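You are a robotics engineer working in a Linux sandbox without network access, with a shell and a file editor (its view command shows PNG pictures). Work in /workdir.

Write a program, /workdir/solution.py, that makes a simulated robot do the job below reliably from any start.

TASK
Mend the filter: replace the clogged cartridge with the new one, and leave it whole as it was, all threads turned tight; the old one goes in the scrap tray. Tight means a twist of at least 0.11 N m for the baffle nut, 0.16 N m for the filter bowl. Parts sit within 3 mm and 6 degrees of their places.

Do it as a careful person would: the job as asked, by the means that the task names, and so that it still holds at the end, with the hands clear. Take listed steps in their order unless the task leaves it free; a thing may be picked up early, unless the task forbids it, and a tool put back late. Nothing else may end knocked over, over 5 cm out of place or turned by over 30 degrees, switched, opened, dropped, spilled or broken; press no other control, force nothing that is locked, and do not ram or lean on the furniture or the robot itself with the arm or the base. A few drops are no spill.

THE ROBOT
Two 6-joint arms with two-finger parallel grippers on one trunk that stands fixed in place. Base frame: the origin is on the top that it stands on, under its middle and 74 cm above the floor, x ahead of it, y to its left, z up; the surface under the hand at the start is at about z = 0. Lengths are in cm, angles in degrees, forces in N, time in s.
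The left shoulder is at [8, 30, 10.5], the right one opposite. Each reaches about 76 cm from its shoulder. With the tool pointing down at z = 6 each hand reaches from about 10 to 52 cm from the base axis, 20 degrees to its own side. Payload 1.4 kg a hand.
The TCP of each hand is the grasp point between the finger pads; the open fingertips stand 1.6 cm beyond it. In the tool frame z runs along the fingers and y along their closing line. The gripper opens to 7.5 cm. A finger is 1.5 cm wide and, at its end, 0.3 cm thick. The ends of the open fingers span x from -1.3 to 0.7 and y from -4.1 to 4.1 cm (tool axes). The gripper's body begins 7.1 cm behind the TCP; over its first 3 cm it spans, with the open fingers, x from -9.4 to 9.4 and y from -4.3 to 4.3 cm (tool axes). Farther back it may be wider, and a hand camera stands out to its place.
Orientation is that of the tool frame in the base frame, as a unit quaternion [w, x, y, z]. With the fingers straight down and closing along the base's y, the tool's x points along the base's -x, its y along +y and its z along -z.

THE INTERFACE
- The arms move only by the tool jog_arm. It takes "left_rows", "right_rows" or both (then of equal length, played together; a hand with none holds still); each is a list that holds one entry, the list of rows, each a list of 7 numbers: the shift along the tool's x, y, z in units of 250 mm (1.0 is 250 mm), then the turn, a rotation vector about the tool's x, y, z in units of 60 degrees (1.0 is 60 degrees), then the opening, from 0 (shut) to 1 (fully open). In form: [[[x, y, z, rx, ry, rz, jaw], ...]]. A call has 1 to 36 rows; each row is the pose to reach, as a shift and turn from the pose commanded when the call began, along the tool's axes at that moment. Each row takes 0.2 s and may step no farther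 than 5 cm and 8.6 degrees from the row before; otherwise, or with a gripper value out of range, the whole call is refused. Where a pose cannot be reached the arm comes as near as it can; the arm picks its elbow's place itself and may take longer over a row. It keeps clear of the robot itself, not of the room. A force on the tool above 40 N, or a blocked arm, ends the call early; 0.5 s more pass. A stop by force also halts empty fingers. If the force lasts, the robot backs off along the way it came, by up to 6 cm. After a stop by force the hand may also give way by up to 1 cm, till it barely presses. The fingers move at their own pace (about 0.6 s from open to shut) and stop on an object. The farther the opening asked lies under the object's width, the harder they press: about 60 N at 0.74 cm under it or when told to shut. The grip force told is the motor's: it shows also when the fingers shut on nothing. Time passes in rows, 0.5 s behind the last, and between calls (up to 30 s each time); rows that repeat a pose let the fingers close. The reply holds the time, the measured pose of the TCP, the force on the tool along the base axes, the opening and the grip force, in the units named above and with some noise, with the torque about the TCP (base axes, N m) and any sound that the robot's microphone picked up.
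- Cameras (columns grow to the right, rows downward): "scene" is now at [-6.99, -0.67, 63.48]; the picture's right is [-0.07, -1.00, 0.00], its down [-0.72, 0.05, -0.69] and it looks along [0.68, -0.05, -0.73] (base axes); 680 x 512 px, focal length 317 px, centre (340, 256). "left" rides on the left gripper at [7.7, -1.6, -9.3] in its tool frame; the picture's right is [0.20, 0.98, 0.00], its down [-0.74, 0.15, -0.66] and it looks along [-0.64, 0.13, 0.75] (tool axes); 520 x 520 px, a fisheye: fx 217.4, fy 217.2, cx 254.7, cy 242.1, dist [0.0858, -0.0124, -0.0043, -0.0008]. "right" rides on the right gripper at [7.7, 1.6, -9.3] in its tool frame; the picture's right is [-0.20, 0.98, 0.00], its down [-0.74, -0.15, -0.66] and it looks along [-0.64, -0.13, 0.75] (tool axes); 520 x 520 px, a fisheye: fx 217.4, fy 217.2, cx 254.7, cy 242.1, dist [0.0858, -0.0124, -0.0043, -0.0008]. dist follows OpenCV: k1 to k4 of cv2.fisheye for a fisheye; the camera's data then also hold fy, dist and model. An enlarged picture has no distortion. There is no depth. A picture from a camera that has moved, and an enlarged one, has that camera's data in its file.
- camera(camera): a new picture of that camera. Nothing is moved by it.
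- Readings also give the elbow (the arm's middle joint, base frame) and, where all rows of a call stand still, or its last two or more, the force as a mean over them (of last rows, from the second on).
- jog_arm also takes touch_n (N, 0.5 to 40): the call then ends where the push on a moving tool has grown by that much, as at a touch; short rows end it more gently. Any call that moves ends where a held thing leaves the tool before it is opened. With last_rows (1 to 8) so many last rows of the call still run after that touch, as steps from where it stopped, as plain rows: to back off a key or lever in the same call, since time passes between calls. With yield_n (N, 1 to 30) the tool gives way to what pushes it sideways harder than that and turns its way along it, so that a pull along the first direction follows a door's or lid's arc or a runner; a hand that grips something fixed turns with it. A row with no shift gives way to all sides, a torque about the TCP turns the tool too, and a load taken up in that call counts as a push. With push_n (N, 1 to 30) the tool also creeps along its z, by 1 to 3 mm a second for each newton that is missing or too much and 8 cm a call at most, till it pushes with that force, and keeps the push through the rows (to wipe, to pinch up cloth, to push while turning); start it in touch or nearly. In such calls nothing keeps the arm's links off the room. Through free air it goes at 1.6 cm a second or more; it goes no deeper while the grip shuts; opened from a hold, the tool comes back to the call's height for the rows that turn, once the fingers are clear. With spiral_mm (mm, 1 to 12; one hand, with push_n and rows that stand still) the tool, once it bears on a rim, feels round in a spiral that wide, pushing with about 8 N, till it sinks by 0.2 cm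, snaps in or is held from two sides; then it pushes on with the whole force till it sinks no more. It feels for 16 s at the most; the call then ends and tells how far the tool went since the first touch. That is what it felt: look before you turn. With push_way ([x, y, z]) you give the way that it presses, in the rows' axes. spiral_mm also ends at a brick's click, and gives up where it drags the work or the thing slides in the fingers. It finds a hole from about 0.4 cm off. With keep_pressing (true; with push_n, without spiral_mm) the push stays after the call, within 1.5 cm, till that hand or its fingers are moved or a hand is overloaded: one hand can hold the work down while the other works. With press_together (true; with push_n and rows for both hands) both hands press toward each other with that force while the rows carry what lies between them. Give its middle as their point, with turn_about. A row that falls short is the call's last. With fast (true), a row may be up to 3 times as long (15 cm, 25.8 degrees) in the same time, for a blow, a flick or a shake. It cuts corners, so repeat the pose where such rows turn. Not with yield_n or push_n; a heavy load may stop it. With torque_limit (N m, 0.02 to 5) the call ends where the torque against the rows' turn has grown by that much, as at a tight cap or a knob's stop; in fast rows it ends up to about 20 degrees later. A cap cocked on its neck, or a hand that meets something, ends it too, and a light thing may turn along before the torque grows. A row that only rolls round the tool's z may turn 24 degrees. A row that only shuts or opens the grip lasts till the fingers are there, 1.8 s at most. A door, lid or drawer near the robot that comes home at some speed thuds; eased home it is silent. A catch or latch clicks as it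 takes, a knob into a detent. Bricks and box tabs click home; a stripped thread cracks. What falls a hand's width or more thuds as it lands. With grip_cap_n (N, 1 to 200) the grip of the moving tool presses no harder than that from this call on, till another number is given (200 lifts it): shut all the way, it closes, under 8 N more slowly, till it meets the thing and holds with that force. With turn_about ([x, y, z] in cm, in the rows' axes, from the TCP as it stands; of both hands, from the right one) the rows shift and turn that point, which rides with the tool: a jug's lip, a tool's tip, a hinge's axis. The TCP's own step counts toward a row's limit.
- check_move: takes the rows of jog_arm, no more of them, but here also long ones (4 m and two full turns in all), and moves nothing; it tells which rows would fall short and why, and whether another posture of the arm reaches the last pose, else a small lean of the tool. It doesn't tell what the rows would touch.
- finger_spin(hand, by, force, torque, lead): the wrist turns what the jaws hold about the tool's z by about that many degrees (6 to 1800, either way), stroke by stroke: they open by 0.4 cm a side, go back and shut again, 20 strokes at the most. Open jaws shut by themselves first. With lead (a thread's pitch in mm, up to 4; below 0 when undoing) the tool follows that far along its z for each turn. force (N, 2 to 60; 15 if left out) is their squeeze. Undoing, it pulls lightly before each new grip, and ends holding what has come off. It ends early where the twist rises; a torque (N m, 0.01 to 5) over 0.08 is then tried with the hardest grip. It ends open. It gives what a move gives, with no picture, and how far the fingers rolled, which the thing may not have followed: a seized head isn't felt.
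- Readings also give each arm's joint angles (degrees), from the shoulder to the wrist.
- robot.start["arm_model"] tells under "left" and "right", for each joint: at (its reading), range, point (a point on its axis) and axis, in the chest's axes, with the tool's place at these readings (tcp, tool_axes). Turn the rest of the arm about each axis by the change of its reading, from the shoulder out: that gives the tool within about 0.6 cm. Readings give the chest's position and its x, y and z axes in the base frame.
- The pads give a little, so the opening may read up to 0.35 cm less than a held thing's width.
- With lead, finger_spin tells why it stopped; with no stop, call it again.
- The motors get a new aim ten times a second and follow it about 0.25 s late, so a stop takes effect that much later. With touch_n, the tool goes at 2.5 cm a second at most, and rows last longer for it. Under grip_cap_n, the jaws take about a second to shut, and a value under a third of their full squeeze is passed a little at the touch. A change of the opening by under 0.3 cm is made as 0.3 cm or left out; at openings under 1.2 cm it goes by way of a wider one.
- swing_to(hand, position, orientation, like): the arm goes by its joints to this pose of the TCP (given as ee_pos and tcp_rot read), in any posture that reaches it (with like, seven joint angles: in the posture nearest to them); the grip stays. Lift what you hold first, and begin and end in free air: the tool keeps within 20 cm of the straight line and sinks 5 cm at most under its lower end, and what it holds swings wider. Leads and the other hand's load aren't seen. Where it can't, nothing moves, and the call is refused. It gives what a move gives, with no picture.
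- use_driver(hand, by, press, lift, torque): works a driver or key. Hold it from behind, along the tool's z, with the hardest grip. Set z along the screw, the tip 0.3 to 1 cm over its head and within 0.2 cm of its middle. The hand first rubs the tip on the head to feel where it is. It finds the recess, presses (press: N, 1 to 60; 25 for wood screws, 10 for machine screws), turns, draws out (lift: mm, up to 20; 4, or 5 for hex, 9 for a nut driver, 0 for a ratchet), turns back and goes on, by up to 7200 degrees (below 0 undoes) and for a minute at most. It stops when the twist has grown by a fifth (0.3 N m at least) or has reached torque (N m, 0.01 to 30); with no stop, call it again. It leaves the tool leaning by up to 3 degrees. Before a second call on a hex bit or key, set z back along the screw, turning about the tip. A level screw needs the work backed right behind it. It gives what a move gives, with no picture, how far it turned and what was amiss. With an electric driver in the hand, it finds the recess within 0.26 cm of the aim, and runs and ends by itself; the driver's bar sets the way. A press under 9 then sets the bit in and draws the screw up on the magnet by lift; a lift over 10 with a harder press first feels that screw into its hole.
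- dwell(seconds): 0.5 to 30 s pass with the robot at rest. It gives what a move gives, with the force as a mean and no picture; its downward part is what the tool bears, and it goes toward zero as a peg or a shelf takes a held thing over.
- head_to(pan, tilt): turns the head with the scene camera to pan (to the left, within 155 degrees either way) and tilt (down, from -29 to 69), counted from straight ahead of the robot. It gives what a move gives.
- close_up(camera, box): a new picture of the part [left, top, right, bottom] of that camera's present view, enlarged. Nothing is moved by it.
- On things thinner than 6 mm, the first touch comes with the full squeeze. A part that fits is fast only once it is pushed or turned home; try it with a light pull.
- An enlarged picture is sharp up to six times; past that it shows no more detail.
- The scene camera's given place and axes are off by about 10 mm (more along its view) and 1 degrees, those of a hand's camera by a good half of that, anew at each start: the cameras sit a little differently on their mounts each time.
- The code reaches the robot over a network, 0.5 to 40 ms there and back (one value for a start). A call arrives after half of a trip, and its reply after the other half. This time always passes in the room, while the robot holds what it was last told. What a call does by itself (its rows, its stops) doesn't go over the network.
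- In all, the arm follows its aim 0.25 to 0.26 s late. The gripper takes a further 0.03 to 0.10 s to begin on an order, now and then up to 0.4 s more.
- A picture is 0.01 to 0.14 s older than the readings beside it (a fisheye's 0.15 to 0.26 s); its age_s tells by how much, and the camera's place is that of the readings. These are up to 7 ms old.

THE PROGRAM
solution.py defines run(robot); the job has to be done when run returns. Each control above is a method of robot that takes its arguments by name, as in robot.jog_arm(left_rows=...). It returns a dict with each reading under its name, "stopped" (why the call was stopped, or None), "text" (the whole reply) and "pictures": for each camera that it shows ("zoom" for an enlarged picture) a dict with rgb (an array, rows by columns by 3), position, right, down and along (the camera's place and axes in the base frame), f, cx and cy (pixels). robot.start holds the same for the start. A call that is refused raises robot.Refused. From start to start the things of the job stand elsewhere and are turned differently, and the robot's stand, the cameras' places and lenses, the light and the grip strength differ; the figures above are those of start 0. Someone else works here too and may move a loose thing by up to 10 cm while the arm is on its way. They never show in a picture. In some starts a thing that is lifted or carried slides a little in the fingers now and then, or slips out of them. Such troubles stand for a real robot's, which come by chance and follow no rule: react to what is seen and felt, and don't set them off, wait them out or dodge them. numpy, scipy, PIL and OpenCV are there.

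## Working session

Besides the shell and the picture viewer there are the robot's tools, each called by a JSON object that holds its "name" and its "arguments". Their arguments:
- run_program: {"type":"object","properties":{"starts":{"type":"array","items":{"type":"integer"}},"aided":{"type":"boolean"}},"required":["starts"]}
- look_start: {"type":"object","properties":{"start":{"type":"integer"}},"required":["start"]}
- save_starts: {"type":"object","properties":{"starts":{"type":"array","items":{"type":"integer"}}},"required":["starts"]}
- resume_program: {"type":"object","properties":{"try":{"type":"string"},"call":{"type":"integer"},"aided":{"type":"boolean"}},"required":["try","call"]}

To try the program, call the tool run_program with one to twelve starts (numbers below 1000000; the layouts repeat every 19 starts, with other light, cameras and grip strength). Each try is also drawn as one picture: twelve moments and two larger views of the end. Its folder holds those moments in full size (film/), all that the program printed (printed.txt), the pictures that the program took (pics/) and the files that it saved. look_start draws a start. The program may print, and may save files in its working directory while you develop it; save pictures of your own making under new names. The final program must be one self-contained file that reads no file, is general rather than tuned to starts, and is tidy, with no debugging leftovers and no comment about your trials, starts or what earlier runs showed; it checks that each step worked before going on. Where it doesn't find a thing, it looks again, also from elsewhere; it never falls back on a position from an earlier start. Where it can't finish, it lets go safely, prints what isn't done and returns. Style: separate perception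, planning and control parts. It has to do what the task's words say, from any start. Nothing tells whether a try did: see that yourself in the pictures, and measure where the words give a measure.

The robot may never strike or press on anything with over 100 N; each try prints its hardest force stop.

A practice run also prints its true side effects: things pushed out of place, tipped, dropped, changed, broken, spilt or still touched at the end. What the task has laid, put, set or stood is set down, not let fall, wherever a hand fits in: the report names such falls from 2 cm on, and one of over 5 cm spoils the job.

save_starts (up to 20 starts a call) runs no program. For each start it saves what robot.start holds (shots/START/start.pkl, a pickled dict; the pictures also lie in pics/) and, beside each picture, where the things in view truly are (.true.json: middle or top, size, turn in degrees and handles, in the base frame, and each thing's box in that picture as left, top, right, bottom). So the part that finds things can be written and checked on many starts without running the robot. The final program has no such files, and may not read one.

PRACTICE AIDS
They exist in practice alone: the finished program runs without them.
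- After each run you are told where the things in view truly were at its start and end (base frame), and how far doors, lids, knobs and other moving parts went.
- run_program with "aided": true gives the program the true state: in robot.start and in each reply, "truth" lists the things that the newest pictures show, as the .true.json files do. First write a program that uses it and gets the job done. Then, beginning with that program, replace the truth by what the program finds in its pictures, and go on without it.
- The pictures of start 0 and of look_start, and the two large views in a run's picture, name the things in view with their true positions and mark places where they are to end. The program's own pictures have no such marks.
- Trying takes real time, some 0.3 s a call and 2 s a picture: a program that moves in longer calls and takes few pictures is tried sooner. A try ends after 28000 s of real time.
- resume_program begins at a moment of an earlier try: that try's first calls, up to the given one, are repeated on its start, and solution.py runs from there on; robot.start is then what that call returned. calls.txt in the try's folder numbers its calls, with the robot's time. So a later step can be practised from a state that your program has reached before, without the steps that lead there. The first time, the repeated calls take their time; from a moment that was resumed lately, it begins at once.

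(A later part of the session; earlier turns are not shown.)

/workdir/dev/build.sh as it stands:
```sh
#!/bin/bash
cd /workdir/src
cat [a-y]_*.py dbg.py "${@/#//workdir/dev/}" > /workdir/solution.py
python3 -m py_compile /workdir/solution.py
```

{"name": "run_program", "arguments": {"starts": [38,39,40,41,42,43,44,45,46,47,48,49], "aided": true}}

```text
start 38: the program ran to its end; ended at 671 s after 307 calls; force stops 0; side effects: none; picture: runs/033_start38/film.png
truly, at the start (base frame, cm): cartridge middle [31.7, -8.8, 2.5], turned -68.0 degrees; baffle nut middle [34.0, -1.0, 9.0], turned -90.0 degrees; filter bowl middle [34.0, -1.0, 9.0], turned -90.0 degrees; bowl guard middle [34.0, -1.0, 7.9], turned -90.0 degrees; scrap tray top [37.8, 9.0, 1.2], turned 4.0 degrees; grey t-shirt middle [30.7, 46.7, 4.4], its own corners (two of the hem, then the upper outer ends) [[31.6, 37.3, 0.4], [28.8, 47.7, 0.2], [43.6, 38.6, 1.2], [24.8, 39.8, 0.1]], the middle of its top edge [34.0, 57.7, 0.4], 12% lying open; scrap tray middle [37.8, 9.0, 2.2], turned 4.0 degrees; yellow cloth middle [26.6, -48.0, 1.7], its own corners [[36.7, -45.4, 0.8], [34.6, -53.5, 0.1], [21.4, -51.5, 0.1], [21.7, -37.9, 0.1]], 29% lying open; filter head middle [34.0, -1.0, 5.2], turned -90.0 degrees; filter leaflet middle [58.8, -4.7, 13.3], turned -90.0 degrees; filter service board middle [34.0, -1.0, 1.0], turned -90.0 degrees
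truly, at the end (base frame, cm): cartridge middle [29.9, -6.6, 2.0], turned -134.0 degrees; baffle nut middle [35.6, 6.5, 2.0], turned -18.0 degrees; filter bowl middle [29.7, 13.3, 5.5], turned 122.0 degrees; bowl guard middle [27.0, -11.3, 3.4], turned 177.0 degrees; clogged cartridge middle [34.0, -1.0, 6.6], turned -89.0 degrees; scrap tray top [37.8, 9.0, 1.2], turned 4.0 degrees; filter head middle [34.0, -1.0, 5.2], turned -89.0 degrees; grey t-shirt middle [30.7, 46.7, 4.4], its own corners (two of the hem, then the upper outer ends) [[31.6, 37.3, 0.4], [28.8, 47.7, 0.2], [43.6, 38.6, 1.2], [24.8, 39.8, 0.1]], the middle of its top edge [34.0, 57.7, 0.4], 12% lying open; filter service board middle [34.0, -1.0, 1.0], turned -90.0 degrees; filter leaflet middle [58.8, -4.7, 13.3], turned -90.0 degrees; scrap tray middle [37.8, 9.0, 2.2], turned 4.0 degrees; yellow cloth middle [26.6, -48.0, 1.7], its own corners [[36.7, -45.4, 0.8], [34.6, -53.5, 0.1], [21.4, -51.5, 0.1], [21.7, -37.9, 0.1]], 29% lying open; folded grey t-shirt middle [15.4, 73.1, 2.9], turned -89.0 degrees

start 39: the program ran to its end; ended at 668 s after 326 calls; force stops 0; side effects: none; picture: runs/033_start39/film.png
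truly, at the start (base frame, cm): cartridge middle [29.5, 12.0, 2.5], turned -21.0 degrees; baffle nut middle [29.0, 4.0, 9.0], turned -90.0 degrees; filter bowl middle [29.0, 4.0, 9.0], turned -90.0 degrees; bowl guard middle [29.0, 4.0, 7.9], turned -90.0 degrees; scrap tray top [33.5, -13.5, 1.2], turned -90.0 degrees; scrap tray middle [33.5, -13.5, 2.2], turned -90.0 degrees; yellow cloth middle [21.6, -43.0, 1.7], its own corners [[31.7, -40.4, 0.8], [29.6, -48.5, 0.1], [16.4, -46.5, 0.1], [16.7, -32.9, 0.1]], 29% lying open; filter leaflet middle [53.1, 6.9, 13.3], turned -87.0 degrees; grey t-shirt middle [25.7, 51.7, 4.4], its own corners (two of the hem, then the upper outer ends) [[26.6, 42.3, 0.4], [23.8, 52.7, 0.2], [38.6, 43.6, 1.2], [19.8, 44.8, 0.1]], the middle of its top edge [29.0, 62.7, 0.4], 12% lying open; filter head middle [29.0, 4.0, 5.2], turned -90.0 degrees; filter service board middle [29.0, 4.0, 1.0], turned -90.0 degrees
truly, at the end (base frame, cm): cartridge middle [29.5, 11.5, 2.5], turned -15.0 degrees; baffle nut middle [22.8, -1.7, 1.6], turned -33.0 degrees; filter bowl middle [36.7, 18.1, 3.0], turned 130.0 degrees; bowl guard middle [18.6, 36.1, 2.6], turned -132.0 degrees; clogged cartridge middle [29.0, 4.0, 6.6], turned -88.0 degrees; scrap tray top [33.5, -13.5, 1.2], turned -90.0 degrees; scrap tray middle [33.5, -13.5, 2.2], turned -90.0 degrees; filter head middle [29.0, 4.0, 5.2], turned -89.0 degrees; filter service board middle [29.0, 4.0, 1.0], turned -90.0 degrees; grey t-shirt middle [25.7, 51.7, 4.4], its own corners (two of the hem, then the upper outer ends) [[26.6, 42.3, 0.4], [23.8, 52.7, 0.2], [38.6, 43.6, 1.2], [19.8, 44.8, 0.1]], the middle of its top edge [29.0, 62.7, 0.4], 12% lying open; filter leaflet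 middle [53.1, 6.9, 13.3], turned -87.0 degrees; yellow cloth middle [21.6, -43.0, 1.7], its own corners [[31.7, -40.4, 0.8], [29.6, -48.5, 0.1], [16.4, -46.5, 0.1], [16.7, -32.9, 0.1]], 29% lying open
SETBACK the bowl guard slipped out of the fingers t134
SETBACK lost bowl guard t134

start 40: the program ran to its end; ended at 638 s after 301 calls; force stops 0; side effects: none; picture: runs/033_start40/film.png
truly, at the start (base frame, cm): cartridge middle [40.6, 22.6, 2.5], turned -75.0 degrees; baffle nut middle [34.0, 14.0, 9.0], turned -90.0 degrees; filter bowl middle [34.0, 14.0, 9.0], turned -90.0 degrees; bowl guard middle [34.0, 14.0, 7.9], turned -90.0 degrees; clogged cartridge middle [34.0, 14.0, 6.6], turned -90.0 degrees; scrap tray top [38.5, -3.5, 1.2], turned -90.0 degrees; yellow cloth middle [26.6, -33.0, 1.7], its own corners [[36.7, -30.4, 0.8], [34.6, -38.5, 0.1], [21.4, -36.5, 0.1], [21.7, -22.9, 0.1]], 29% lying open; filter head middle [34.0, 14.0, 5.2], turned -90.0 degrees; filter service board middle [34.0, 14.0, 1.0], turned -90.0 degrees; scrap tray middle [38.5, -3.5, 2.2], turned -90.0 degrees; filter leaflet middle [60.6, 9.4, 13.3], turned -91.0 degrees; grey t-shirt middle [30.7, 61.7, 4.4], its own corners (two of the hem, then the upper outer ends) [[31.6, 52.3, 0.4], [28.8, 62.7, 0.2], [43.6, 53.6, 1.2], [24.8, 54.8, 0.1]], the middle of its top edge [34.0, 72.7, 0.4], 12% lying open
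truly, at the end (base frame, cm): cartridge middle [36.1, 20.5, 2.5], turned -89.0 degrees; baffle nut middle [35.1, 30.7, 1.6], turned 113.0 degrees; filter bowl middle [13.3, 40.6, 2.2], turned -19.0 degrees; bowl guard middle [32.5, 22.9, 3.7], turned -75.0 degrees; clogged cartridge middle [34.0, 14.0, 6.6], turned -89.0 degrees; scrap tray top [38.5, -3.5, 1.2], turned -90.0 degrees; scrap tray middle [38.5, -3.5, 2.2], turned -90.0 degrees; filter head middle [34.0, 14.0, 5.2], turned -89.0 degrees; filter service board middle [34.0, 14.0, 1.0], turned -90.0 degrees; filter leaflet middle [60.6, 9.4, 13.3], turned -91.0 degrees; grey t-shirt middle [30.7, 61.7, 4.4], its own corners (two of the hem, then the upper outer ends) [[31.6, 52.3, 0.4], [28.8, 62.7, 0.2], [43.6, 53.6, 1.2], [24.8, 54.8, 0.1]], the middle of its top edge [34.0, 72.7, 0.4], 12% lying open; yellow cloth middle [26.6, -33.0, 1.7], its own corners [[36.7, -30.4, 0.8], [34.6, -38.5, 0.1], [21.4, -36.5, 0.1], [21.7, -22.9, 0.1]], 29% lying open

start 41: the program ran to its end; ended at 634 s after 296 calls; force stops 0; side effects: none; picture: runs/033_start41/film.png
truly, at the start (base frame, cm): cartridge middle [36.1, 12.8, 2.5], turned -68.0 degrees; baffle nut middle [34.0, 4.0, 9.0], turned -90.0 degrees; filter bowl middle [34.0, 4.0, 9.0], turned -90.0 degrees; bowl guard middle [34.0, 4.0, 7.9], turned -90.0 degrees; scrap tray top [38.5, -13.5, 1.2], turned -90.0 degrees; scrap tray middle [38.5, -13.5, 2.2], turned -90.0 degrees; yellow cloth middle [26.6, -43.0, 1.7], its own corners [[36.7, -40.4, 0.8], [34.6, -48.5, 0.1], [21.4, -46.5, 0.1], [21.7, -32.9, 0.1]], 29% lying open; grey t-shirt middle [30.7, 51.7, 4.4], its own corners (two of the hem, then the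 upper outer ends) [[31.6, 42.3, 0.4], [28.8, 52.7, 0.2], [43.6, 43.6, 1.2], [24.8, 44.8, 0.1]], the middle of its top edge [34.0, 62.7, 0.4], 12% lying open; filter head middle [34.0, 4.0, 5.2], turned -90.0 degrees; filter service board middle [34.0, 4.0, 1.0], turned -90.0 degrees; filter leaflet middle [60.2, -1.9, 13.3], turned -95.0 degrees
truly, at the end (base frame, cm): cartridge middle [38.2, 14.8, 2.0], turned -44.0 degrees; baffle nut middle [29.0, -0.7, 1.6], turned 5.0 degrees; filter bowl middle [35.1, 25.2, 3.0], turned -155.0 degrees; bowl guard middle [32.4, 15.6, 3.7], turned -81.0 degrees; clogged cartridge middle [34.0, 4.0, 6.6], turned -89.0 degrees; scrap tray top [38.5, -13.5, 1.2], turned -90.0 degrees; scrap tray middle [38.5, -13.5, 2.2], turned -90.0 degrees; filter head middle [34.0, 4.0, 5.2], turned -89.0 degrees; filter service board middle [34.0, 4.0, 1.0], turned -90.0 degrees; grey t-shirt middle [30.7, 51.7, 4.4], its own corners (two of the hem, then the upper outer ends) [[31.6, 42.3, 0.4], [28.8, 52.7, 0.2], [43.6, 43.6, 1.2], [24.8, 44.8, 0.1]], the middle of its top edge [34.0, 62.7, 0.4], 12% lying open; filter leaflet middle [60.2, -1.9, 13.3], turned -95.0 degrees; yellow cloth middle [26.6, -43.0, 1.7], its own corners [[36.7, -40.4, 0.8], [34.6, -48.5, 0.1], [21.4, -46.5, 0.1], [21.7, -32.9, 0.1]], 29% lying open

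start 42: the program ran to its end; ended at 665 s after 319 calls; force stops 0; side effects: none; picture: runs/033_start42/film.png
truly, at the start (base frame, cm): cartridge middle [29.8, 14.2, 2.5], turned -107.0 degrees; baffle nut middle [34.0, -1.0, 9.0], turned -90.0 degrees; filter bowl middle [34.0, -1.0, 9.0], turned -90.0 degrees; bowl guard middle [34.0, -1.0, 7.9], turned -90.0 degrees; scrap tray top [38.5, -18.5, 1.2], turned -90.0 degrees; scrap tray middle [38.5, -18.5, 2.2], turned -90.0 degrees; grey t-shirt middle [30.7, 46.7, 4.4], its own corners (two of the hem, then the upper outer ends) [[31.6, 37.3, 0.4], [28.8, 47.7, 0.2], [43.6, 38.6, 1.2], [24.8, 39.8, 0.1]], the middle of its top edge [34.0, 57.7, 0.4], 12% lying open; yellow cloth middle [26.6, -48.0, 1.7], its own corners [[36.7, -45.4, 0.8], [34.6, -53.5, 0.1], [21.4, -51.5, 0.1], [21.7, -37.9, 0.1]], 29% lying open; filter leaflet middle [60.0, -6.9, 13.3], turned -86.0 degrees; filter head middle [34.0, -1.0, 5.2], turned -90.0 degrees; filter service board middle [34.0, -1.0, 1.0], turned -90.0 degrees
truly, at the end (base frame, cm): cartridge middle [30.7, 12.6, 2.5], turned -108.0 degrees; baffle nut middle [7.2, 13.5, 1.4], turned 115.0 degrees; filter bowl middle [30.7, -15.8, 3.8], turned -93.0 degrees; bowl guard middle [40.5, 11.1, 3.7], turned -70.0 degrees; clogged cartridge middle [34.0, -1.0, 6.6], turned -88.0 degrees; scrap tray top [38.7, -18.5, 1.2], turned -91.0 degrees; scrap tray middle [38.7, -18.5, 2.2], turned -91.0 degrees; filter head middle [34.0, -1.0, 5.2], turned -89.0 degrees; grey t-shirt middle [30.7, 46.7, 4.4], its own corners (two of the hem, then the upper outer ends) [[31.6, 37.3, 0.4], [28.8, 47.7, 0.2], [43.6, 38.6, 1.2], [24.8, 39.8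, 0.1]], the middle of its top edge [34.0, 57.7, 0.4], 12% lying open; filter service board middle [34.0, -1.0, 1.0], turned -90.0 degrees; filter leaflet middle [60.0, -6.9, 13.3], turned -86.0 degrees; yellow cloth middle [26.6, -48.0, 1.7], its own corners [[36.7, -45.4, 0.8], [34.6, -53.5, 0.1], [21.4, -51.5, 0.1], [21.7, -37.9, 0.1]], 29% lying open; folded grey t-shirt middle [15.4, 73.1, 2.9], turned -89.0 degrees

start 43: the program ran to its end; ended at 625 s after 290 calls; force stops 0; side effects: none; picture: runs/033_start43/film.png
truly, at the start (base frame, cm): cartridge middle [30.3, 26.2, 2.5], turned 45.0 degrees; baffle nut middle [34.0, 14.0, 9.0], turned -90.0 degrees; filter bowl middle [34.0, 14.0, 9.0], turned -90.0 degrees; bowl guard middle [34.0, 14.0, 7.9], turned -90.0 degrees; clogged cartridge middle [34.0, 14.0, 6.6], turned -90.0 degrees; scrap tray top [38.5, -3.5, 1.2], turned -90.0 degrees; yellow cloth middle [26.6, -33.0, 1.7], its own corners [[36.7, -30.4, 0.8], [34.6, -38.5, 0.1], [21.4, -36.5, 0.1], [21.7, -22.9, 0.1]], 29% lying open; filter head middle [34.0, 14.0, 5.2], turned -90.0 degrees; filter service board middle [34.0, 14.0, 1.0], turned -90.0 degrees; filter leaflet middle [58.2, 7.7, 13.3], turned -93.0 degrees; scrap tray middle [38.5, -3.5, 2.2], turned -90.0 degrees; grey t-shirt middle [30.7, 61.7, 4.4], its own corners (two of the hem, then the upper outer ends) [[31.6, 52.3, 0.4], [28.8, 62.7, 0.2], [43.6, 53.6, 1.2], [24.8, 54.8, 0.1]], the middle of its top edge [34.0, 72.7, 0.4], 12% lying open
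truly, at the end (base frame, cm): cartridge middle [30.7, 24.8, 2.5], turned 51.0 degrees; baffle nut middle [31.3, 33.1, 1.6], turned 111.0 degrees; filter bowl middle [36.2, 22.0, 3.0], turned 53.0 degrees; bowl guard middle [40.0, 25.2, 3.7], turned -69.0 degrees; clogged cartridge middle [34.0, 14.1, 6.6], turned -89.0 degrees; scrap tray top [38.5, -3.5, 1.2], turned -90.0 degrees; scrap tray middle [38.5, -3.5, 2.2], turned -90.0 degrees; filter head middle [34.0, 14.0, 5.2], turned -89.0 degrees; filter service board middle [34.0, 14.0, 1.0], turned -90.0 degrees; filter leaflet middle [58.2, 7.7, 13.3], turned -93.0 degrees; grey t-shirt middle [30.7, 61.7, 4.4], its own corners (two of the hem, then the upper outer ends) [[31.6, 52.3, 0.4], [28.8, 62.7, 0.2], [43.6, 53.6, 1.2], [24.8, 54.8, 0.1]], the middle of its top edge [34.0, 72.7, 0.4], 12% lying open; yellow cloth middle [26.6, -33.0, 1.7], its own corners [[36.7, -30.4, 0.8], [34.6, -38.5, 0.1], [21.4, -36.5, 0.1], [21.7, -22.9, 0.1]], 29% lying open

start 44: the program ran to its end; ended at 651 s after 302 calls; force stops 0; side effects: none; picture: runs/033_start44/film.png
truly, at the start (base frame, cm): cartridge middle [36.8, 20.2, 2.5], turned -144.0 degrees; baffle nut middle [34.0, 4.0, 9.0], turned -90.0 degrees; filter bowl middle [34.0, 4.0, 9.0], turned -90.0 degrees; bowl guard middle [34.0, 4.0, 7.9], turned -90.0 degrees; scrap tray top [38.5, -13.5, 1.2], turned -90.0 degrees; scrap tray middle [38.5, -13.5, 2.2], turned -90.0 degrees; yellow cloth middle [26.6, -43.0, 1.7], its own corners [[36.7, -40.4, 0.8], [34.6, -48.5, 0.1], [21.4, -46.5, 0.1], [21.7, -32.9, 0.1]], 29% lying open; grey t-shirt middle [30.7, 51.7, 4.4], its own corners (two of the hem, then the upper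 outer ends) [[31.6, 42.3, 0.4], [28.8, 52.7, 0.2], [43.6, 43.6, 1.2], [24.8, 44.8, 0.1]], the middle of its top edge [34.0, 62.7, 0.4], 12% lying open; filter head middle [34.0, 4.0, 5.2], turned -90.0 degrees; filter service board middle [34.0, 4.0, 1.0], turned -90.0 degrees; filter leaflet middle [56.6, -0.9, 13.3], turned -89.0 degrees
truly, at the end (base frame, cm): cartridge middle [34.8, 13.1, 2.5], turned -154.0 degrees; baffle nut middle [37.6, 16.1, 1.6], turned 106.0 degrees; filter bowl middle [39.5, 9.2, 3.0], turned 64.0 degrees; bowl guard middle [29.9, 15.0, 3.7], turned -86.0 degrees; clogged cartridge middle [33.9, 3.9, 6.6], turned -89.0 degrees; scrap tray top [38.5, -13.5, 1.2], turned -90.0 degrees; scrap tray middle [38.5, -13.5, 2.2], turned -90.0 degrees; filter head middle [34.0, 4.0, 5.2], turned -90.0 degrees; filter service board middle [34.0, 4.0, 1.0], turned -90.0 degrees; grey t-shirt middle [30.7, 51.7, 4.4], its own corners (two of the hem, then the upper outer ends) [[31.6, 42.3, 0.4], [28.8, 52.7, 0.2], [43.6, 43.6, 1.2], [24.8, 44.8, 0.1]], the middle of its top edge [34.0, 62.7, 0.4], 12% lying open; filter leaflet middle [56.6, -0.9, 13.3], turned -89.0 degrees; yellow cloth middle [26.6, -43.0, 1.7], its own corners [[36.7, -40.4, 0.8], [34.6, -48.5, 0.1], [21.4, -46.5, 0.1], [21.7, -32.9, 0.1]], 29% lying open

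start 45: the program ran to its end; ended at 652 s after 306 calls; force stops 0; side effects: none; picture: runs/033_start45/film.png
truly, at the start (base frame, cm): cartridge middle [26.5, 16.0, 2.5], turned 137.0 degrees; baffle nut middle [29.0, 4.0, 9.0], turned -90.0 degrees; filter bowl middle [29.0, 4.0, 9.0], turned -90.0 degrees; bowl guard middle [29.0, 4.0, 7.9], turned -90.0 degrees; scrap tray top [33.5, -13.5, 1.2], turned -90.0 degrees; scrap tray middle [33.5, -13.5, 2.2], turned -90.0 degrees; yellow cloth middle [21.6, -43.0, 1.7], its own corners [[31.7, -40.4, 0.8], [29.6, -48.5, 0.1], [16.4, -46.5, 0.1], [16.7, -32.9, 0.1]], 29% lying open; filter leaflet middle [51.5, -4.9, 13.3], turned -90.0 degrees; grey t-shirt middle [25.7, 51.7, 4.4], its own corners (two of the hem, then the upper outer ends) [[26.6, 42.3, 0.4], [23.8, 52.7, 0.2], [38.6, 43.6, 1.2], [19.8, 44.8, 0.1]], the middle of its top edge [29.0, 62.7, 0.4], 12% lying open; filter head middle [29.0, 4.0, 5.2], turned -90.0 degrees; filter service board middle [29.0, 4.0, 1.0], turned -90.0 degrees
truly, at the end (base frame, cm): cartridge middle [23.9, 9.9, 2.0], turned 79.0 degrees; baffle nut middle [23.8, -0.2, 1.6], turned -12.0 degrees; filter bowl middle [35.3, 23.6, 5.5], turned 120.0 degrees; bowl guard middle [29.9, 15.0, 3.4], turned 123.0 degrees; clogged cartridge middle [29.0, 4.0, 6.6], turned -88.0 degrees; scrap tray top [33.5, -13.5, 1.2], turned -90.0 degrees; scrap tray middle [33.5, -13.5, 2.2], turned -90.0 degrees; filter head middle [29.0, 4.0, 5.2], turned -89.0 degrees; filter service board middle [29.0, 4.0, 1.0], turned -90.0 degrees; grey t-shirt middle [25.7, 51.7, 4.4], its own corners (two of the hem, then the upper outer ends) [[26.6, 42.3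, 0.4], [23.8, 52.7, 0.2], [38.6, 43.6, 1.2], [19.8, 44.8, 0.1]], the middle of its top edge [29.0, 62.7, 0.4], 12% lying open; filter leaflet middle [51.5, -4.9, 13.3], turned -90.0 degrees; yellow cloth middle [21.6, -43.0, 1.7], its own corners [[31.7, -40.4, 0.8], [29.6, -48.5, 0.1], [16.4, -46.5, 0.1], [16.7, -32.9, 0.1]], 29% lying open

start 46: the program ran to its end; ended at 660 s after 306 calls; force stops 0; side effects: none; picture: runs/033_start46/film.png
truly, at the start (base frame, cm): cartridge middle [33.9, 17.4, 2.5], turned -106.0 degrees; baffle nut middle [34.0, 4.0, 9.0], turned -90.0 degrees; filter bowl middle [34.0, 4.0, 9.0], turned -90.0 degrees; bowl guard middle [34.0, 4.0, 7.9], turned -90.0 degrees; clogged cartridge middle [34.0, 4.0, 6.6], turned -90.0 degrees; scrap tray top [38.5, -13.5, 1.2], turned -90.0 degrees; scrap tray middle [38.5, -13.5, 2.2], turned -90.0 degrees; yellow cloth middle [26.6, -43.0, 1.7], its own corners [[36.7, -40.4, 0.8], [34.6, -48.5, 0.1], [21.4, -46.5, 0.1], [21.7, -32.9, 0.1]], 29% lying open; grey t-shirt middle [30.7, 51.7, 4.4], its own corners (two of the hem, then the upper outer ends) [[31.6, 42.3, 0.4], [28.8, 52.7, 0.2], [43.6, 43.6, 1.2], [24.8, 44.8, 0.1]], the middle of its top edge [34.0, 62.7, 0.4], 12% lying open; filter head middle [34.0, 4.0, 5.2], turned -90.0 degrees; filter service board middle [34.0, 4.0, 1.0], turned -90.0 degrees; filter leaflet middle [60.5, 3.1, 13.3], turned -95.0 degrees
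truly, at the end (base frame, cm): cartridge middle [34.0, 16.8, 2.5], turned -107.0 degrees; baffle nut middle [26.3, 11.3, 1.6], turned 90.0 degrees; filter bowl middle [25.6, -4.7, 3.0], turned 135.0 degrees; bowl guard middle [38.3, 23.6, 3.7], turned -56.0 degrees; clogged cartridge middle [33.9, 4.0, 6.6], turned -89.0 degrees; scrap tray top [38.5, -13.5, 1.2], turned -90.0 degrees; scrap tray middle [38.5, -13.5, 2.2], turned -90.0 degrees; filter head middle [33.9, 4.0, 5.2], turned -90.0 degrees; filter service board middle [34.0, 4.0, 1.0], turned -90.0 degrees; grey t-shirt middle [30.7, 51.7, 4.4], its own corners (two of the hem, then the upper outer ends) [[31.6, 42.3, 0.4], [28.8, 52.7, 0.2], [43.6, 43.6, 1.2], [24.8, 44.8, 0.1]], the middle of its top edge [34.0, 62.7, 0.4], 12% lying open; filter leaflet middle [60.5, 3.1, 13.3], turned -95.0 degrees; yellow cloth middle [26.6, -43.0, 1.7], its own corners [[36.7, -40.4, 0.8], [34.6, -48.5, 0.1], [21.4, -46.5, 0.1], [21.7, -32.9, 0.1]], 29% lying open

start 47: the program ran to its end; ended at 651 s after 307 calls; force stops 0; side effects: none; picture: runs/033_start47/film.png
truly, at the start (base frame, cm): cartridge middle [35.8, -2.8, 2.5], turned -113.0 degrees; baffle nut middle [29.0, 4.0, 9.0], turned -90.0 degrees; filter bowl middle [29.0, 4.0, 9.0], turned -90.0 degrees; bowl guard middle [29.0, 4.0, 7.9], turned -90.0 degrees; scrap tray top [33.5, -13.5, 1.2], turned -90.0 degrees; scrap tray middle [33.5, -13.5, 2.2], turned -90.0 degrees; yellow cloth middle [21.6, -43.0, 1.7], its own corners [[31.7, -40.4, 0.8], [29.6, -48.5, 0.1], [16.4, -46.5, 0.1], [16.7, -32.9, 0.1]], 29% lying open; filter leaflet middle [52.2, -6.7, 13.3], turned -91.0 degrees; grey t-shirt middle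 [25.7, 51.7, 4.4], its own corners (two of the hem, then the upper outer ends) [[26.6, 42.3, 0.4], [23.8, 52.7, 0.2], [38.6, 43.6, 1.2], [19.8, 44.8, 0.1]], the middle of its top edge [29.0, 62.7, 0.4], 12% lying open; filter head middle [29.0, 4.0, 5.2], turned -90.0 degrees; filter service board middle [29.0, 4.0, 1.0], turned -90.0 degrees
truly, at the end (base frame, cm): cartridge middle [27.8, -5.5, 2.0], turned 167.0 degrees; baffle nut middle [28.5, 9.7, 1.6], turned -114.0 degrees; filter bowl middle [21.9, -10.3, 5.5], turned 65.0 degrees; bowl guard middle [31.8, 16.1, 3.7], turned -68.0 degrees; clogged cartridge middle [28.9, 4.0, 6.6], turned -89.0 degrees; scrap tray top [33.5, -13.5, 1.2], turned -90.0 degrees; scrap tray middle [33.5, -13.5, 2.2], turned -90.0 degrees; filter head middle [29.0, 4.0, 5.2], turned -90.0 degrees; filter service board middle [29.0, 4.0, 1.0], turned -90.0 degrees; grey t-shirt middle [25.7, 51.7, 4.4], its own corners (two of the hem, then the upper outer ends) [[26.6, 42.3, 0.4], [23.8, 52.7, 0.2], [38.6, 43.6, 1.2], [19.8, 44.8, 0.1]], the middle of its top edge [29.0, 62.7, 0.4], 12% lying open; filter leaflet middle [52.2, -6.7, 13.3], turned -91.0 degrees; yellow cloth middle [21.6, -43.0, 1.7], its own corners [[31.7, -40.4, 0.8], [29.6, -48.5, 0.1], [16.4, -46.5, 0.1], [16.7, -32.9, 0.1]], 29% lying open

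start 48: the program ran to its end; ended at 664 s after 311 calls; force stops 0; side effects: none; picture: runs/033_start48/film.png
truly, at the start (base frame, cm): cartridge middle [31.1, 16.1, 2.5], turned 132.0 degrees; baffle nut middle [34.0, -1.0, 9.0], turned -90.0 degrees; filter bowl middle [34.0, -1.0, 9.0], turned -90.0 degrees; bowl guard middle [34.0, -1.0, 7.9], turned -90.0 degrees; scrap tray top [38.5, -18.5, 1.2], turned -90.0 degrees; scrap tray middle [38.5, -18.5, 2.2], turned -90.0 degrees; grey t-shirt middle [30.7, 46.7, 4.4], its own corners (two of the hem, then the upper outer ends) [[31.6, 37.3, 0.4], [28.8, 47.7, 0.2], [43.6, 38.6, 1.2], [24.8, 39.8, 0.1]], the middle of its top edge [34.0, 57.7, 0.4], 12% lying open; yellow cloth middle [26.6, -48.0, 1.7], its own corners [[36.7, -45.4, 0.8], [34.6, -53.5, 0.1], [21.4, -51.5, 0.1], [21.7, -37.9, 0.1]], 29% lying open; filter leaflet middle [57.0, 6.3, 13.3], turned -92.0 degrees; filter head middle [34.0, -1.0, 5.2], turned -90.0 degrees; filter service board middle [34.0, -1.0, 1.0], turned -90.0 degrees
truly, at the end (base frame, cm): cartridge middle [32.7, 10.3, 2.5], turned 121.0 degrees; baffle nut middle [26.8, -7.9, 1.6], turned 46.0 degrees; filter bowl middle [34.2, 18.0, 3.0], turned 103.0 degrees; bowl guard middle [32.6, 10.9, 3.7], turned -74.0 degrees; clogged cartridge middle [34.0, -1.1, 6.6], turned -89.0 degrees; scrap tray top [38.5, -18.5, 1.2], turned -90.0 degrees; scrap tray middle [38.5, -18.5, 2.2], turned -90.0 degrees; grey t-shirt middle [30.7, 46.7, 4.4], its own corners (two of the hem, then the upper outer ends) [[31.6, 37.3, 0.4], [28.8, 47.7, 0.2], [43.6, 38.6, 1.2], [24.8, 39.8, 0.1]], the middle of its top edge [34.0, 57.7, 0.4], 12% lying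 open; filter head middle [34.0, -1.0, 5.2], turned -90.0 degrees; filter service board middle [34.0, -1.0, 1.0], turned -90.0 degrees; filter leaflet middle [57.0, 6.3, 13.3], turned -92.0 degrees; yellow cloth middle [26.6, -48.0, 1.7], its own corners [[36.7, -45.4, 0.8], [34.6, -53.5, 0.1], [21.4, -51.5, 0.1], [21.7, -37.9, 0.1]], 29% lying open; folded grey t-shirt middle [15.4, 73.1, 2.9], turned -89.0 degrees

start 49: the program ran to its end; ended at 655 s after 306 calls; force stops 0; side effects: none; picture: runs/033_start49/film.png
truly, at the start (base frame, cm): cartridge middle [32.4, 10.7, 2.5], turned -63.0 degrees; baffle nut middle [29.0, -1.0, 9.0], turned -90.0 degrees; filter bowl middle [29.0, -1.0, 9.0], turned -90.0 degrees; bowl guard middle [29.0, -1.0, 7.9], turned -90.0 degrees; scrap tray top [33.5, -18.5, 1.2], turned -90.0 degrees; scrap tray middle [33.5, -18.5, 2.2], turned -90.0 degrees; grey t-shirt middle [25.7, 46.7, 4.4], its own corners (two of the hem, then the upper outer ends) [[26.6, 37.3, 0.4], [23.8, 47.7, 0.2], [38.6, 38.6, 1.2], [19.8, 39.8, 0.1]], the middle of its top edge [29.0, 57.7, 0.4], 12% lying open; yellow cloth middle [21.6, -48.0, 1.7], its own corners [[31.7, -45.4, 0.8], [29.6, -53.5, 0.1], [16.4, -51.5, 0.1], [16.7, -37.9, 0.1]], 29% lying open; filter leaflet middle [54.5, -0.9, 13.3], turned -82.0 degrees; filter head middle [29.0, -1.0, 5.2], turned -90.0 degrees; filter service board middle [29.0, -1.0, 1.0], turned -90.0 degrees
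truly, at the end (base frame, cm): cartridge middle [31.5, 8.8, 2.5], turned -65.0 degrees; baffle nut middle [24.0, -5.6, 1.6], turned 48.0 degrees; filter bowl middle [29.5, 14.6, 5.5], turned 99.0 degrees; bowl guard middle [22.7, 7.7, 3.7], turned -88.0 degrees; clogged cartridge middle [29.0, -1.0, 6.6], turned -60.0 degrees; scrap tray top [33.5, -18.5, 1.2], turned -90.0 degrees; scrap tray middle [33.5, -18.5, 2.2], turned -90.0 degrees; filter head middle [29.0, -0.9, 5.2], turned -90.0 degrees; grey t-shirt middle [25.7, 46.7, 4.4], its own corners (two of the hem, then the upper outer ends) [[26.6, 37.3, 0.4], [23.8, 47.7, 0.2], [38.6, 38.6, 1.2], [19.8, 39.8, 0.1]], the middle of its top edge [29.0, 57.7, 0.4], 12% lying open; filter service board middle [29.0, -1.0, 1.0], turned -90.0 degrees; filter leaflet middle [54.5, -0.9, 13.3], turned -82.0 degrees; yellow cloth middle [21.6, -48.0, 1.7], its own corners [[31.7, -45.4, 0.8], [29.6, -53.5, 0.1], [16.4, -51.5, 0.1], [16.7, -37.9, 0.1]], 29% lying open
```

```bash
cd /workdir; for d in runs/033_start*; do echo "== $(basename $d)"; grep -E '^(DROP|LANDED)' $d/log.txt | sed -E 's/ +/ /g; s/(new|bowl guard|filter|baffle) ?//' | tr '\n' ';' | sed 's/;DROP/\nDROP/g' | cut -c1-150; echo; done; grep -B8 -A22 -m1 SETBACK runs/033_start39/log.txt | cut -c1-200
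```

```text
== 033_start38
DROP cartridge from [-0.2 -5.5 11.9];LANDED cartridge [-4.1 -5.6 2. ] -134.0 90 t53;LANDED cartridge [-4.1 -5.6 2. ] -134.0 90 t70
DROP from [ -7.4 -15.8 4.7];LANDED [ -7. -10.3 3.4] 177.0 90 t159;LANDED [ -7. -10.3 3.4] 177.0 90 t176
DROP bowl from [-4. 14.1 9.3];LANDED bowl [-4.3 14.3 5.5] 122.0 0 t357;LANDED bowl [-4.3 14.3 5.5] 122.0 0 t374
DROP nut from [1.9 9.2 9.1];LANDED nut [1.6 7.5 2. ] -18.0 0 t653;LANDED nut [1.6 7.5 2. ] -18.0 0 t670;

== 033_start39
DROP cartridge from [-0.2 6.7 5.9];LANDED cartridge [0.5 7.5 2.5] -15.0 0 t48;LANDED cartridge [0.5 7.5 2.5] -15.0 0 t65
DROP from [ 1. 6.3 17. ];LANDED [-10.4 32.1 2.6] -132.0 90 t170;LANDED [-10.4 32.1 2.6] -132.0 90 t187
DROP bowl from [ 2.9 8.2 12. ];LANDED bowl [ 7.7 14.1 3. ] 130.0 90 t357;LANDED bowl [ 7.7 14.1 3. ] 130.0 90 t374
DROP nut from [-5.9 -5.5 5.5];LANDED nut [-6.2 -5.7 1.6] -33.0 0 t651;LANDED nut [-6.2 -5.7 1.6] -33.0 0 t668;

== 033_start40
DROP cartridge from [ 2.3 6. 10.6];LANDED cartridge [2.1 6.5 2.5] -89.0 0 t48;LANDED cartridge [2.1 6.5 2.5] -89.0 0 t64
DROP from [-1.5 9.7 12.1];LANDED [-1.5 9.8 3.7] -72.0 0 t144;LANDED [-1.5 9.8 3.7] -72.0 0 t160
DROP bowl from [ 2.7 19.6 7. ];LANDED bowl [-20.7 26.6 2.2] -19.0 90 t329;LANDED bowl [-20.7 26.6 2.2] -19.0 90 t345
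DROP nut from [ 1.1 16.7 6.3];LANDED nut [ 1.1 16.7 1.6] 113.0 0 t622;LANDED nut [ 1.1 16.7 1.6] 113.0 0 t638;

== 033_start41
DROP cartridge from [1.9 8.8 3.2];LANDED cartridge [ 4.2 10.8 2. ] -44.0 90 t48;LANDED cartridge [ 4.2 10.8 2. ] -44.0 90 t64
DROP from [-1.5 11.7 12. ];LANDED [-1.6 11.6 3.7] -81.0 0 t144;LANDED [-1.6 11.6 3.7] -81.0 0 t161
DROP bowl from [ 4.4 14.1 10.1];LANDED bowl [ 1.1 21.2 3. ] -155.0 90 t332;LANDED bowl [ 1.1 21.2 3. ] -155.0 90 t348
DROP nut from [-4.9 -4.6 6.8];LANDED nut [-5. -4.7 1.6] 5.0 0 t617;LANDED nut [-5. -4.7 1.6] 5.0 0 t634;

== 033_start42
DROP cartridge from [-4. 15.2 3.3];LANDED cartridge [-3.3 13.6 2.5] -108.0 0 t44;LANDED cartridge [-3.3 13.6 2.5] -108.0 0 t62
DROP from [ 6.5 12.3 5. ];LANDED [ 6.4 12.1 3.7] -70.0 0 t150;LANDED [ 6.4 12.1 3.7] -70.0 0 t168
DROP bowl from [-2.1 -3.1 15.4];LANDED bowl [ -3.2 -14.8 3.8] -93.0 121 t349;LANDED bowl [ -3.2 -14.8 3.8] -93.0 121 t367
DROP nut from [-3.5 3.2 9.3];LANDED nut [-26.8 14.5 1.4] 115.0 106 t647;LANDED nut [-26.8 14.5 1.4] 115.0 106 t665;

== 033_start43
DROP cartridge from [-2.8 10.7 5.3];LANDED cartridge [-2.9 10.7 2.5] 46.0 0 t46;LANDED cartridge [-2.9 10.7 2.5] 46.0 0 t61
DROP from [ 6.1 11.2 6.5];LANDED [ 5.9 11.1 3.7] -68.0 0 t140;LANDED [ 5.9 11.1 3.7] -68.0 0 t156
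DROP bowl from [-1.1 9.8 11.8];LANDED bowl [2.2 8. 3. ] 53.0 90 t323;LANDED bowl [2.2 8. 3. ] 53.0 90 t339
DROP nut from [-2.5 19.3 3. ];LANDED nut [-2.7 19.1 1.6] 111.0 0 t609;LANDED nut [-2.7 19.1 1.6] 111.0 0 t625;

== 033_start44
DROP cartridge from [1. 9.3 9.6];LANDED cartridge [0.9 9.1 2.5] -160.0 0 t48;LANDED cartridge [0.9 9.1 2.5] -160.0 0 t65
DROP from [-4. 11. 10.8];LANDED [-4.2 11. 3.7] -86.0 0 t150;LANDED [-4.2 11. 3.7] -86.0 0 t167
DROP bowl from [ 2. 8.3 12.2];LANDED bowl [5.5 5.2 3. ] 64.0 90 t342;LANDED bowl [5.5 5.2 3. ] 64.0 90 t359
DROP nut from [ 3.6 12.2 7.9];LANDED nut [ 3.6 12.1 1.6] 106.0 0 t634;LANDED nut [ 3.6 12.1 1.6] 106.0 0 t651;

== 033_start45
DROP cartridge from [-0.4 6.6 10.9];LANDED cartridge [-0.5 6.7 2.5] 125.0 0 t51;LANDED cartridge [-0.5 6.7 2.5] 125.0 0 t68
DROP from [ 1.3 7.4 15.3];LANDED [ 0.9 11. 3.4] 123.0 90 t148;LANDED [ 0.9 11. 3.4] 123.0 90 t165
DROP bowl from [ 6.1 19.7 6.9];LANDED bowl [ 6.3 19.6 5.5] 120.0 0 t343;LANDED bowl [ 6.3 19.6 5.5] 120.0 0 t360
DROP nut from [-5.1 -4.6 7. ];LANDED nut [-5.2 -4.2 1.6] -12.0 0 t634;LANDED nut [-5.2 -4.2 1.6] -12.0 0 t652;

== 033_start46
DROP cartridge from [ 0. 12.7 4.1];LANDED cartridge [ 0. 12.8 2.5] -107.0 0 t47;LANDED cartridge [ 0. 12.8 2.5] -107.0 0 t64
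DROP from [ 4.3 19.7 5.8];LANDED [ 4.4 19.6 3.7] -56.0 0 t145;LANDED [ 4.4 19.6 3.7] -56.0 0 t163
DROP bowl from [-3.2 -3.9 13.9];LANDED bowl [-8.3 -8.7 3. ] 135.0 90 t344;LANDED bowl [-8.3 -8.7 3. ] 135.0 90 t361
DROP nut from [-7.5 7.1 2.8];LANDED nut [-7.7 7.3 1.6] 90.0 0 t643;LANDED nut [-7.7 7.3 1.6] 90.0 0 t660;

== 033_start47
DROP cartridge from [ 2.3 -6. 9.6];LANDED cartridge [-1.2 -9.5 2. ] 167.0 90 t54;LANDED cartridge [-1.2 -9.5 2. ] 167.0 90 t72
DROP from [ 2.7 11.3 6.8];LANDED [ 2.8 12.1 3.7] -68.0 0 t156;LANDED [ 2.8 12.1 3.7] -68.0 0 t173
DROP bowl from [ -6.9 -14.6 6.7];LANDED bowl [ -7.1 -14.3 5.5] 65.0 0 t352;LANDED bowl [ -7.1 -14.3 5.5] 65.0 0 t369
DROP nut from [ 2. 6.8 11.2];LANDED nut [-0.5 5.7 1.6] -114.0 180 t634;LANDED nut [-0.5 5.7 1.6] -114.0 180 t651;

== 033_start48
DROP cartridge from [-1.7 11.2 8.3];LANDED cartridge [-1.3 11.3 2.5] 121.0 0 t50;LANDED cartridge [-1.3 11.3 2.5] 121.0 0 t68
DROP from [-1.3 11.9 12.7];LANDED [-1.4 11.9 3.7] -74.0 0 t148;LANDED [-1.4 11.9 3.7] -74.0 0 t166
DROP bowl from [ 6.5 20.8 5.7];LANDED bowl [ 0.2 19. 3. ] 103.0 90 t344;LANDED bowl [ 0.2 19. 3. ] 103.0 90 t362
DROP nut from [-7.4 -6.9 3.1];LANDED nut [-7.2 -6.9 1.6] 46.0 0 t646;LANDED nut [-7.2 -6.9 1.6] 46.0 0 t664;

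== 033_start49
DROP cartridge from [2.4 9.6 6.2];LANDED cartridge [2.5 9.8 2.5] -65.0 0 t50;LANDED cartridge [2.5 9.8 2.5] -65.0 0 t68
DROP from [-6.3 8.7 8.5];LANDED [-6.3 8.7 3.7] -88.0 0 t146;LANDED [-6.3 8.7 3.7] -88.0 0 t164
DROP bowl from [ 1. 15.5 8.6];LANDED bowl [ 0.5 15.6 5.5] 99.0 0 t339;LANDED bowl [ 0.5 15.6 5.5] 99.0 0 t356
DROP nut from [-4.9 -4.5 7. ];LANDED nut [-5. -4.6 1.6] 48.0 0 t638;LANDED nut [-5. -4.6 1.6] 48.0 0 t655;

   l t126 1 [-0.22 0.22 9.54 y-47 l28 s-0] lag [-0.03 0.01 -0.09|0.0 0.3 0.1] F -1 1 -0.2 Tz -0.01 w 7.45 0  
   l t127 1 [-0.21 0.20 9.57 y-47 l28 s0] lag [-0.01 -0.01 -0.06|0.1 0.1 -0.0] F 0 -0 -0.7 Tz -0.03 w 7.45 0  
   l t129 1 [-0.14 0.15 9.64 y-47 l28 s-0] lag [0.06 -0.06 0.01|-0.1 -0.1 0.1] F 0 -0 0.2 Tz 0.0 w 4.99 26  
  fix l [-0.01 0.10 -0.00|0.0 0.2 -0.1] sd 0.24
   l t131 5 [-0.11 0.23 10.54 y-47 l28 s0] lag [0.06 0.05 -0.09|0.1 0.1 0.0] F 0 -0 -1.8 Tz 0.01 w 4.99 26  IN ERR [ 0.03  0.08 -0.1 ] y-88.0 t0
  fix l [0.03 0.20 0.02|-0.1 0.2 -0.0] sd 0.23
  RISE -0.02 [0.  0.  5.2]
   l t134 12 [-0.20 0.26 18.71 y-47 l29 s-0] lag [-0.09 -0.01 -0.61|-0.6 -0.4 0.0] F -0 2 -1.0 Tz -0.02 w 3.04 0 stopped in row 12 (left hand): the held thing left the tool IN ERR [-0.06  0.2   8.98] 
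SETBACK the bowl guard slipped out of the fingers t134
  TRUE bowl guard [ 0.  -0.1  8. ] -90.0 0
  TRUE filter bowl [0. 0. 9.] -89.0 0
  TRUE baffle nut [0. 0. 9.] -90.0 0
  TRUE cartridge [0.5 7.5 2.5] -15.0 0
  TRUE clogged cartridge [0.  0.  6.6] -90.0 0
  TRUE filter head [0.  0.  5.2] -90.0 0
  TRUE scrap tray [  4.5 -17.5   2.2] -90.0 0
SETBACK lost bowl guard t134
  TRUE bowl guard [ 0.  -0.1  8. ] -90.0 0
  TRUE filter bowl [0. 0. 9.] -89.0 0
  TRUE baffle nut [0. 0. 9.] -90.0 0
  TRUE cartridge [0.5 7.5 2.5] -15.0 0
  TRUE clogged cartridge [0.  0.  6.6] -90.0 0
  TRUE filter head [0.  0.  5.2] -90.0 0
  TRUE scrap tray [  4.5 -17.5   2.2] -90.0 0
   l t135 1 [-0.18 0.30 18.71 y-47 l28 s-0] lag [0.02 0.04 -0.01|0.1 -0.0 0.1] F 0 0 0.0 Tz 0.0 w 7.33 0  
   l t137 5 [-0.22 0.28 24.64 y-47 l29 s-0] lag [-0.04 -0.02 0.14|-0.2 -0.1 0.1] F -2 2 -2.1 Tz -0.02 w 7.33 0  
  fix l [-0.02 -0.01 0.06|0.2 0.3 -0.2] sd 0.30
  SEARCH bowl guard [0.   0.   5.26] score 0.63 ERR [0.   0.1  0.16] y-90.0 t0
STEP take_off bowl guard t137 cpu 6 head (array([0. , 0. , 5.2]), -90.0, 0)
PLAN bowl guard left lean 28 yaw -47 merit 0.92
   l t140 8 [-0.31 0.24 16.19 y-47 l28 s-0] lag [-0.12 0.03 -0.21|0.2 0.2 -0.0] F 2 -2 1.2 Tz 0.0 w 7.33 0  
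```

```bash
cd /workdir; dev/build.sh
```

```text
(no output)
```

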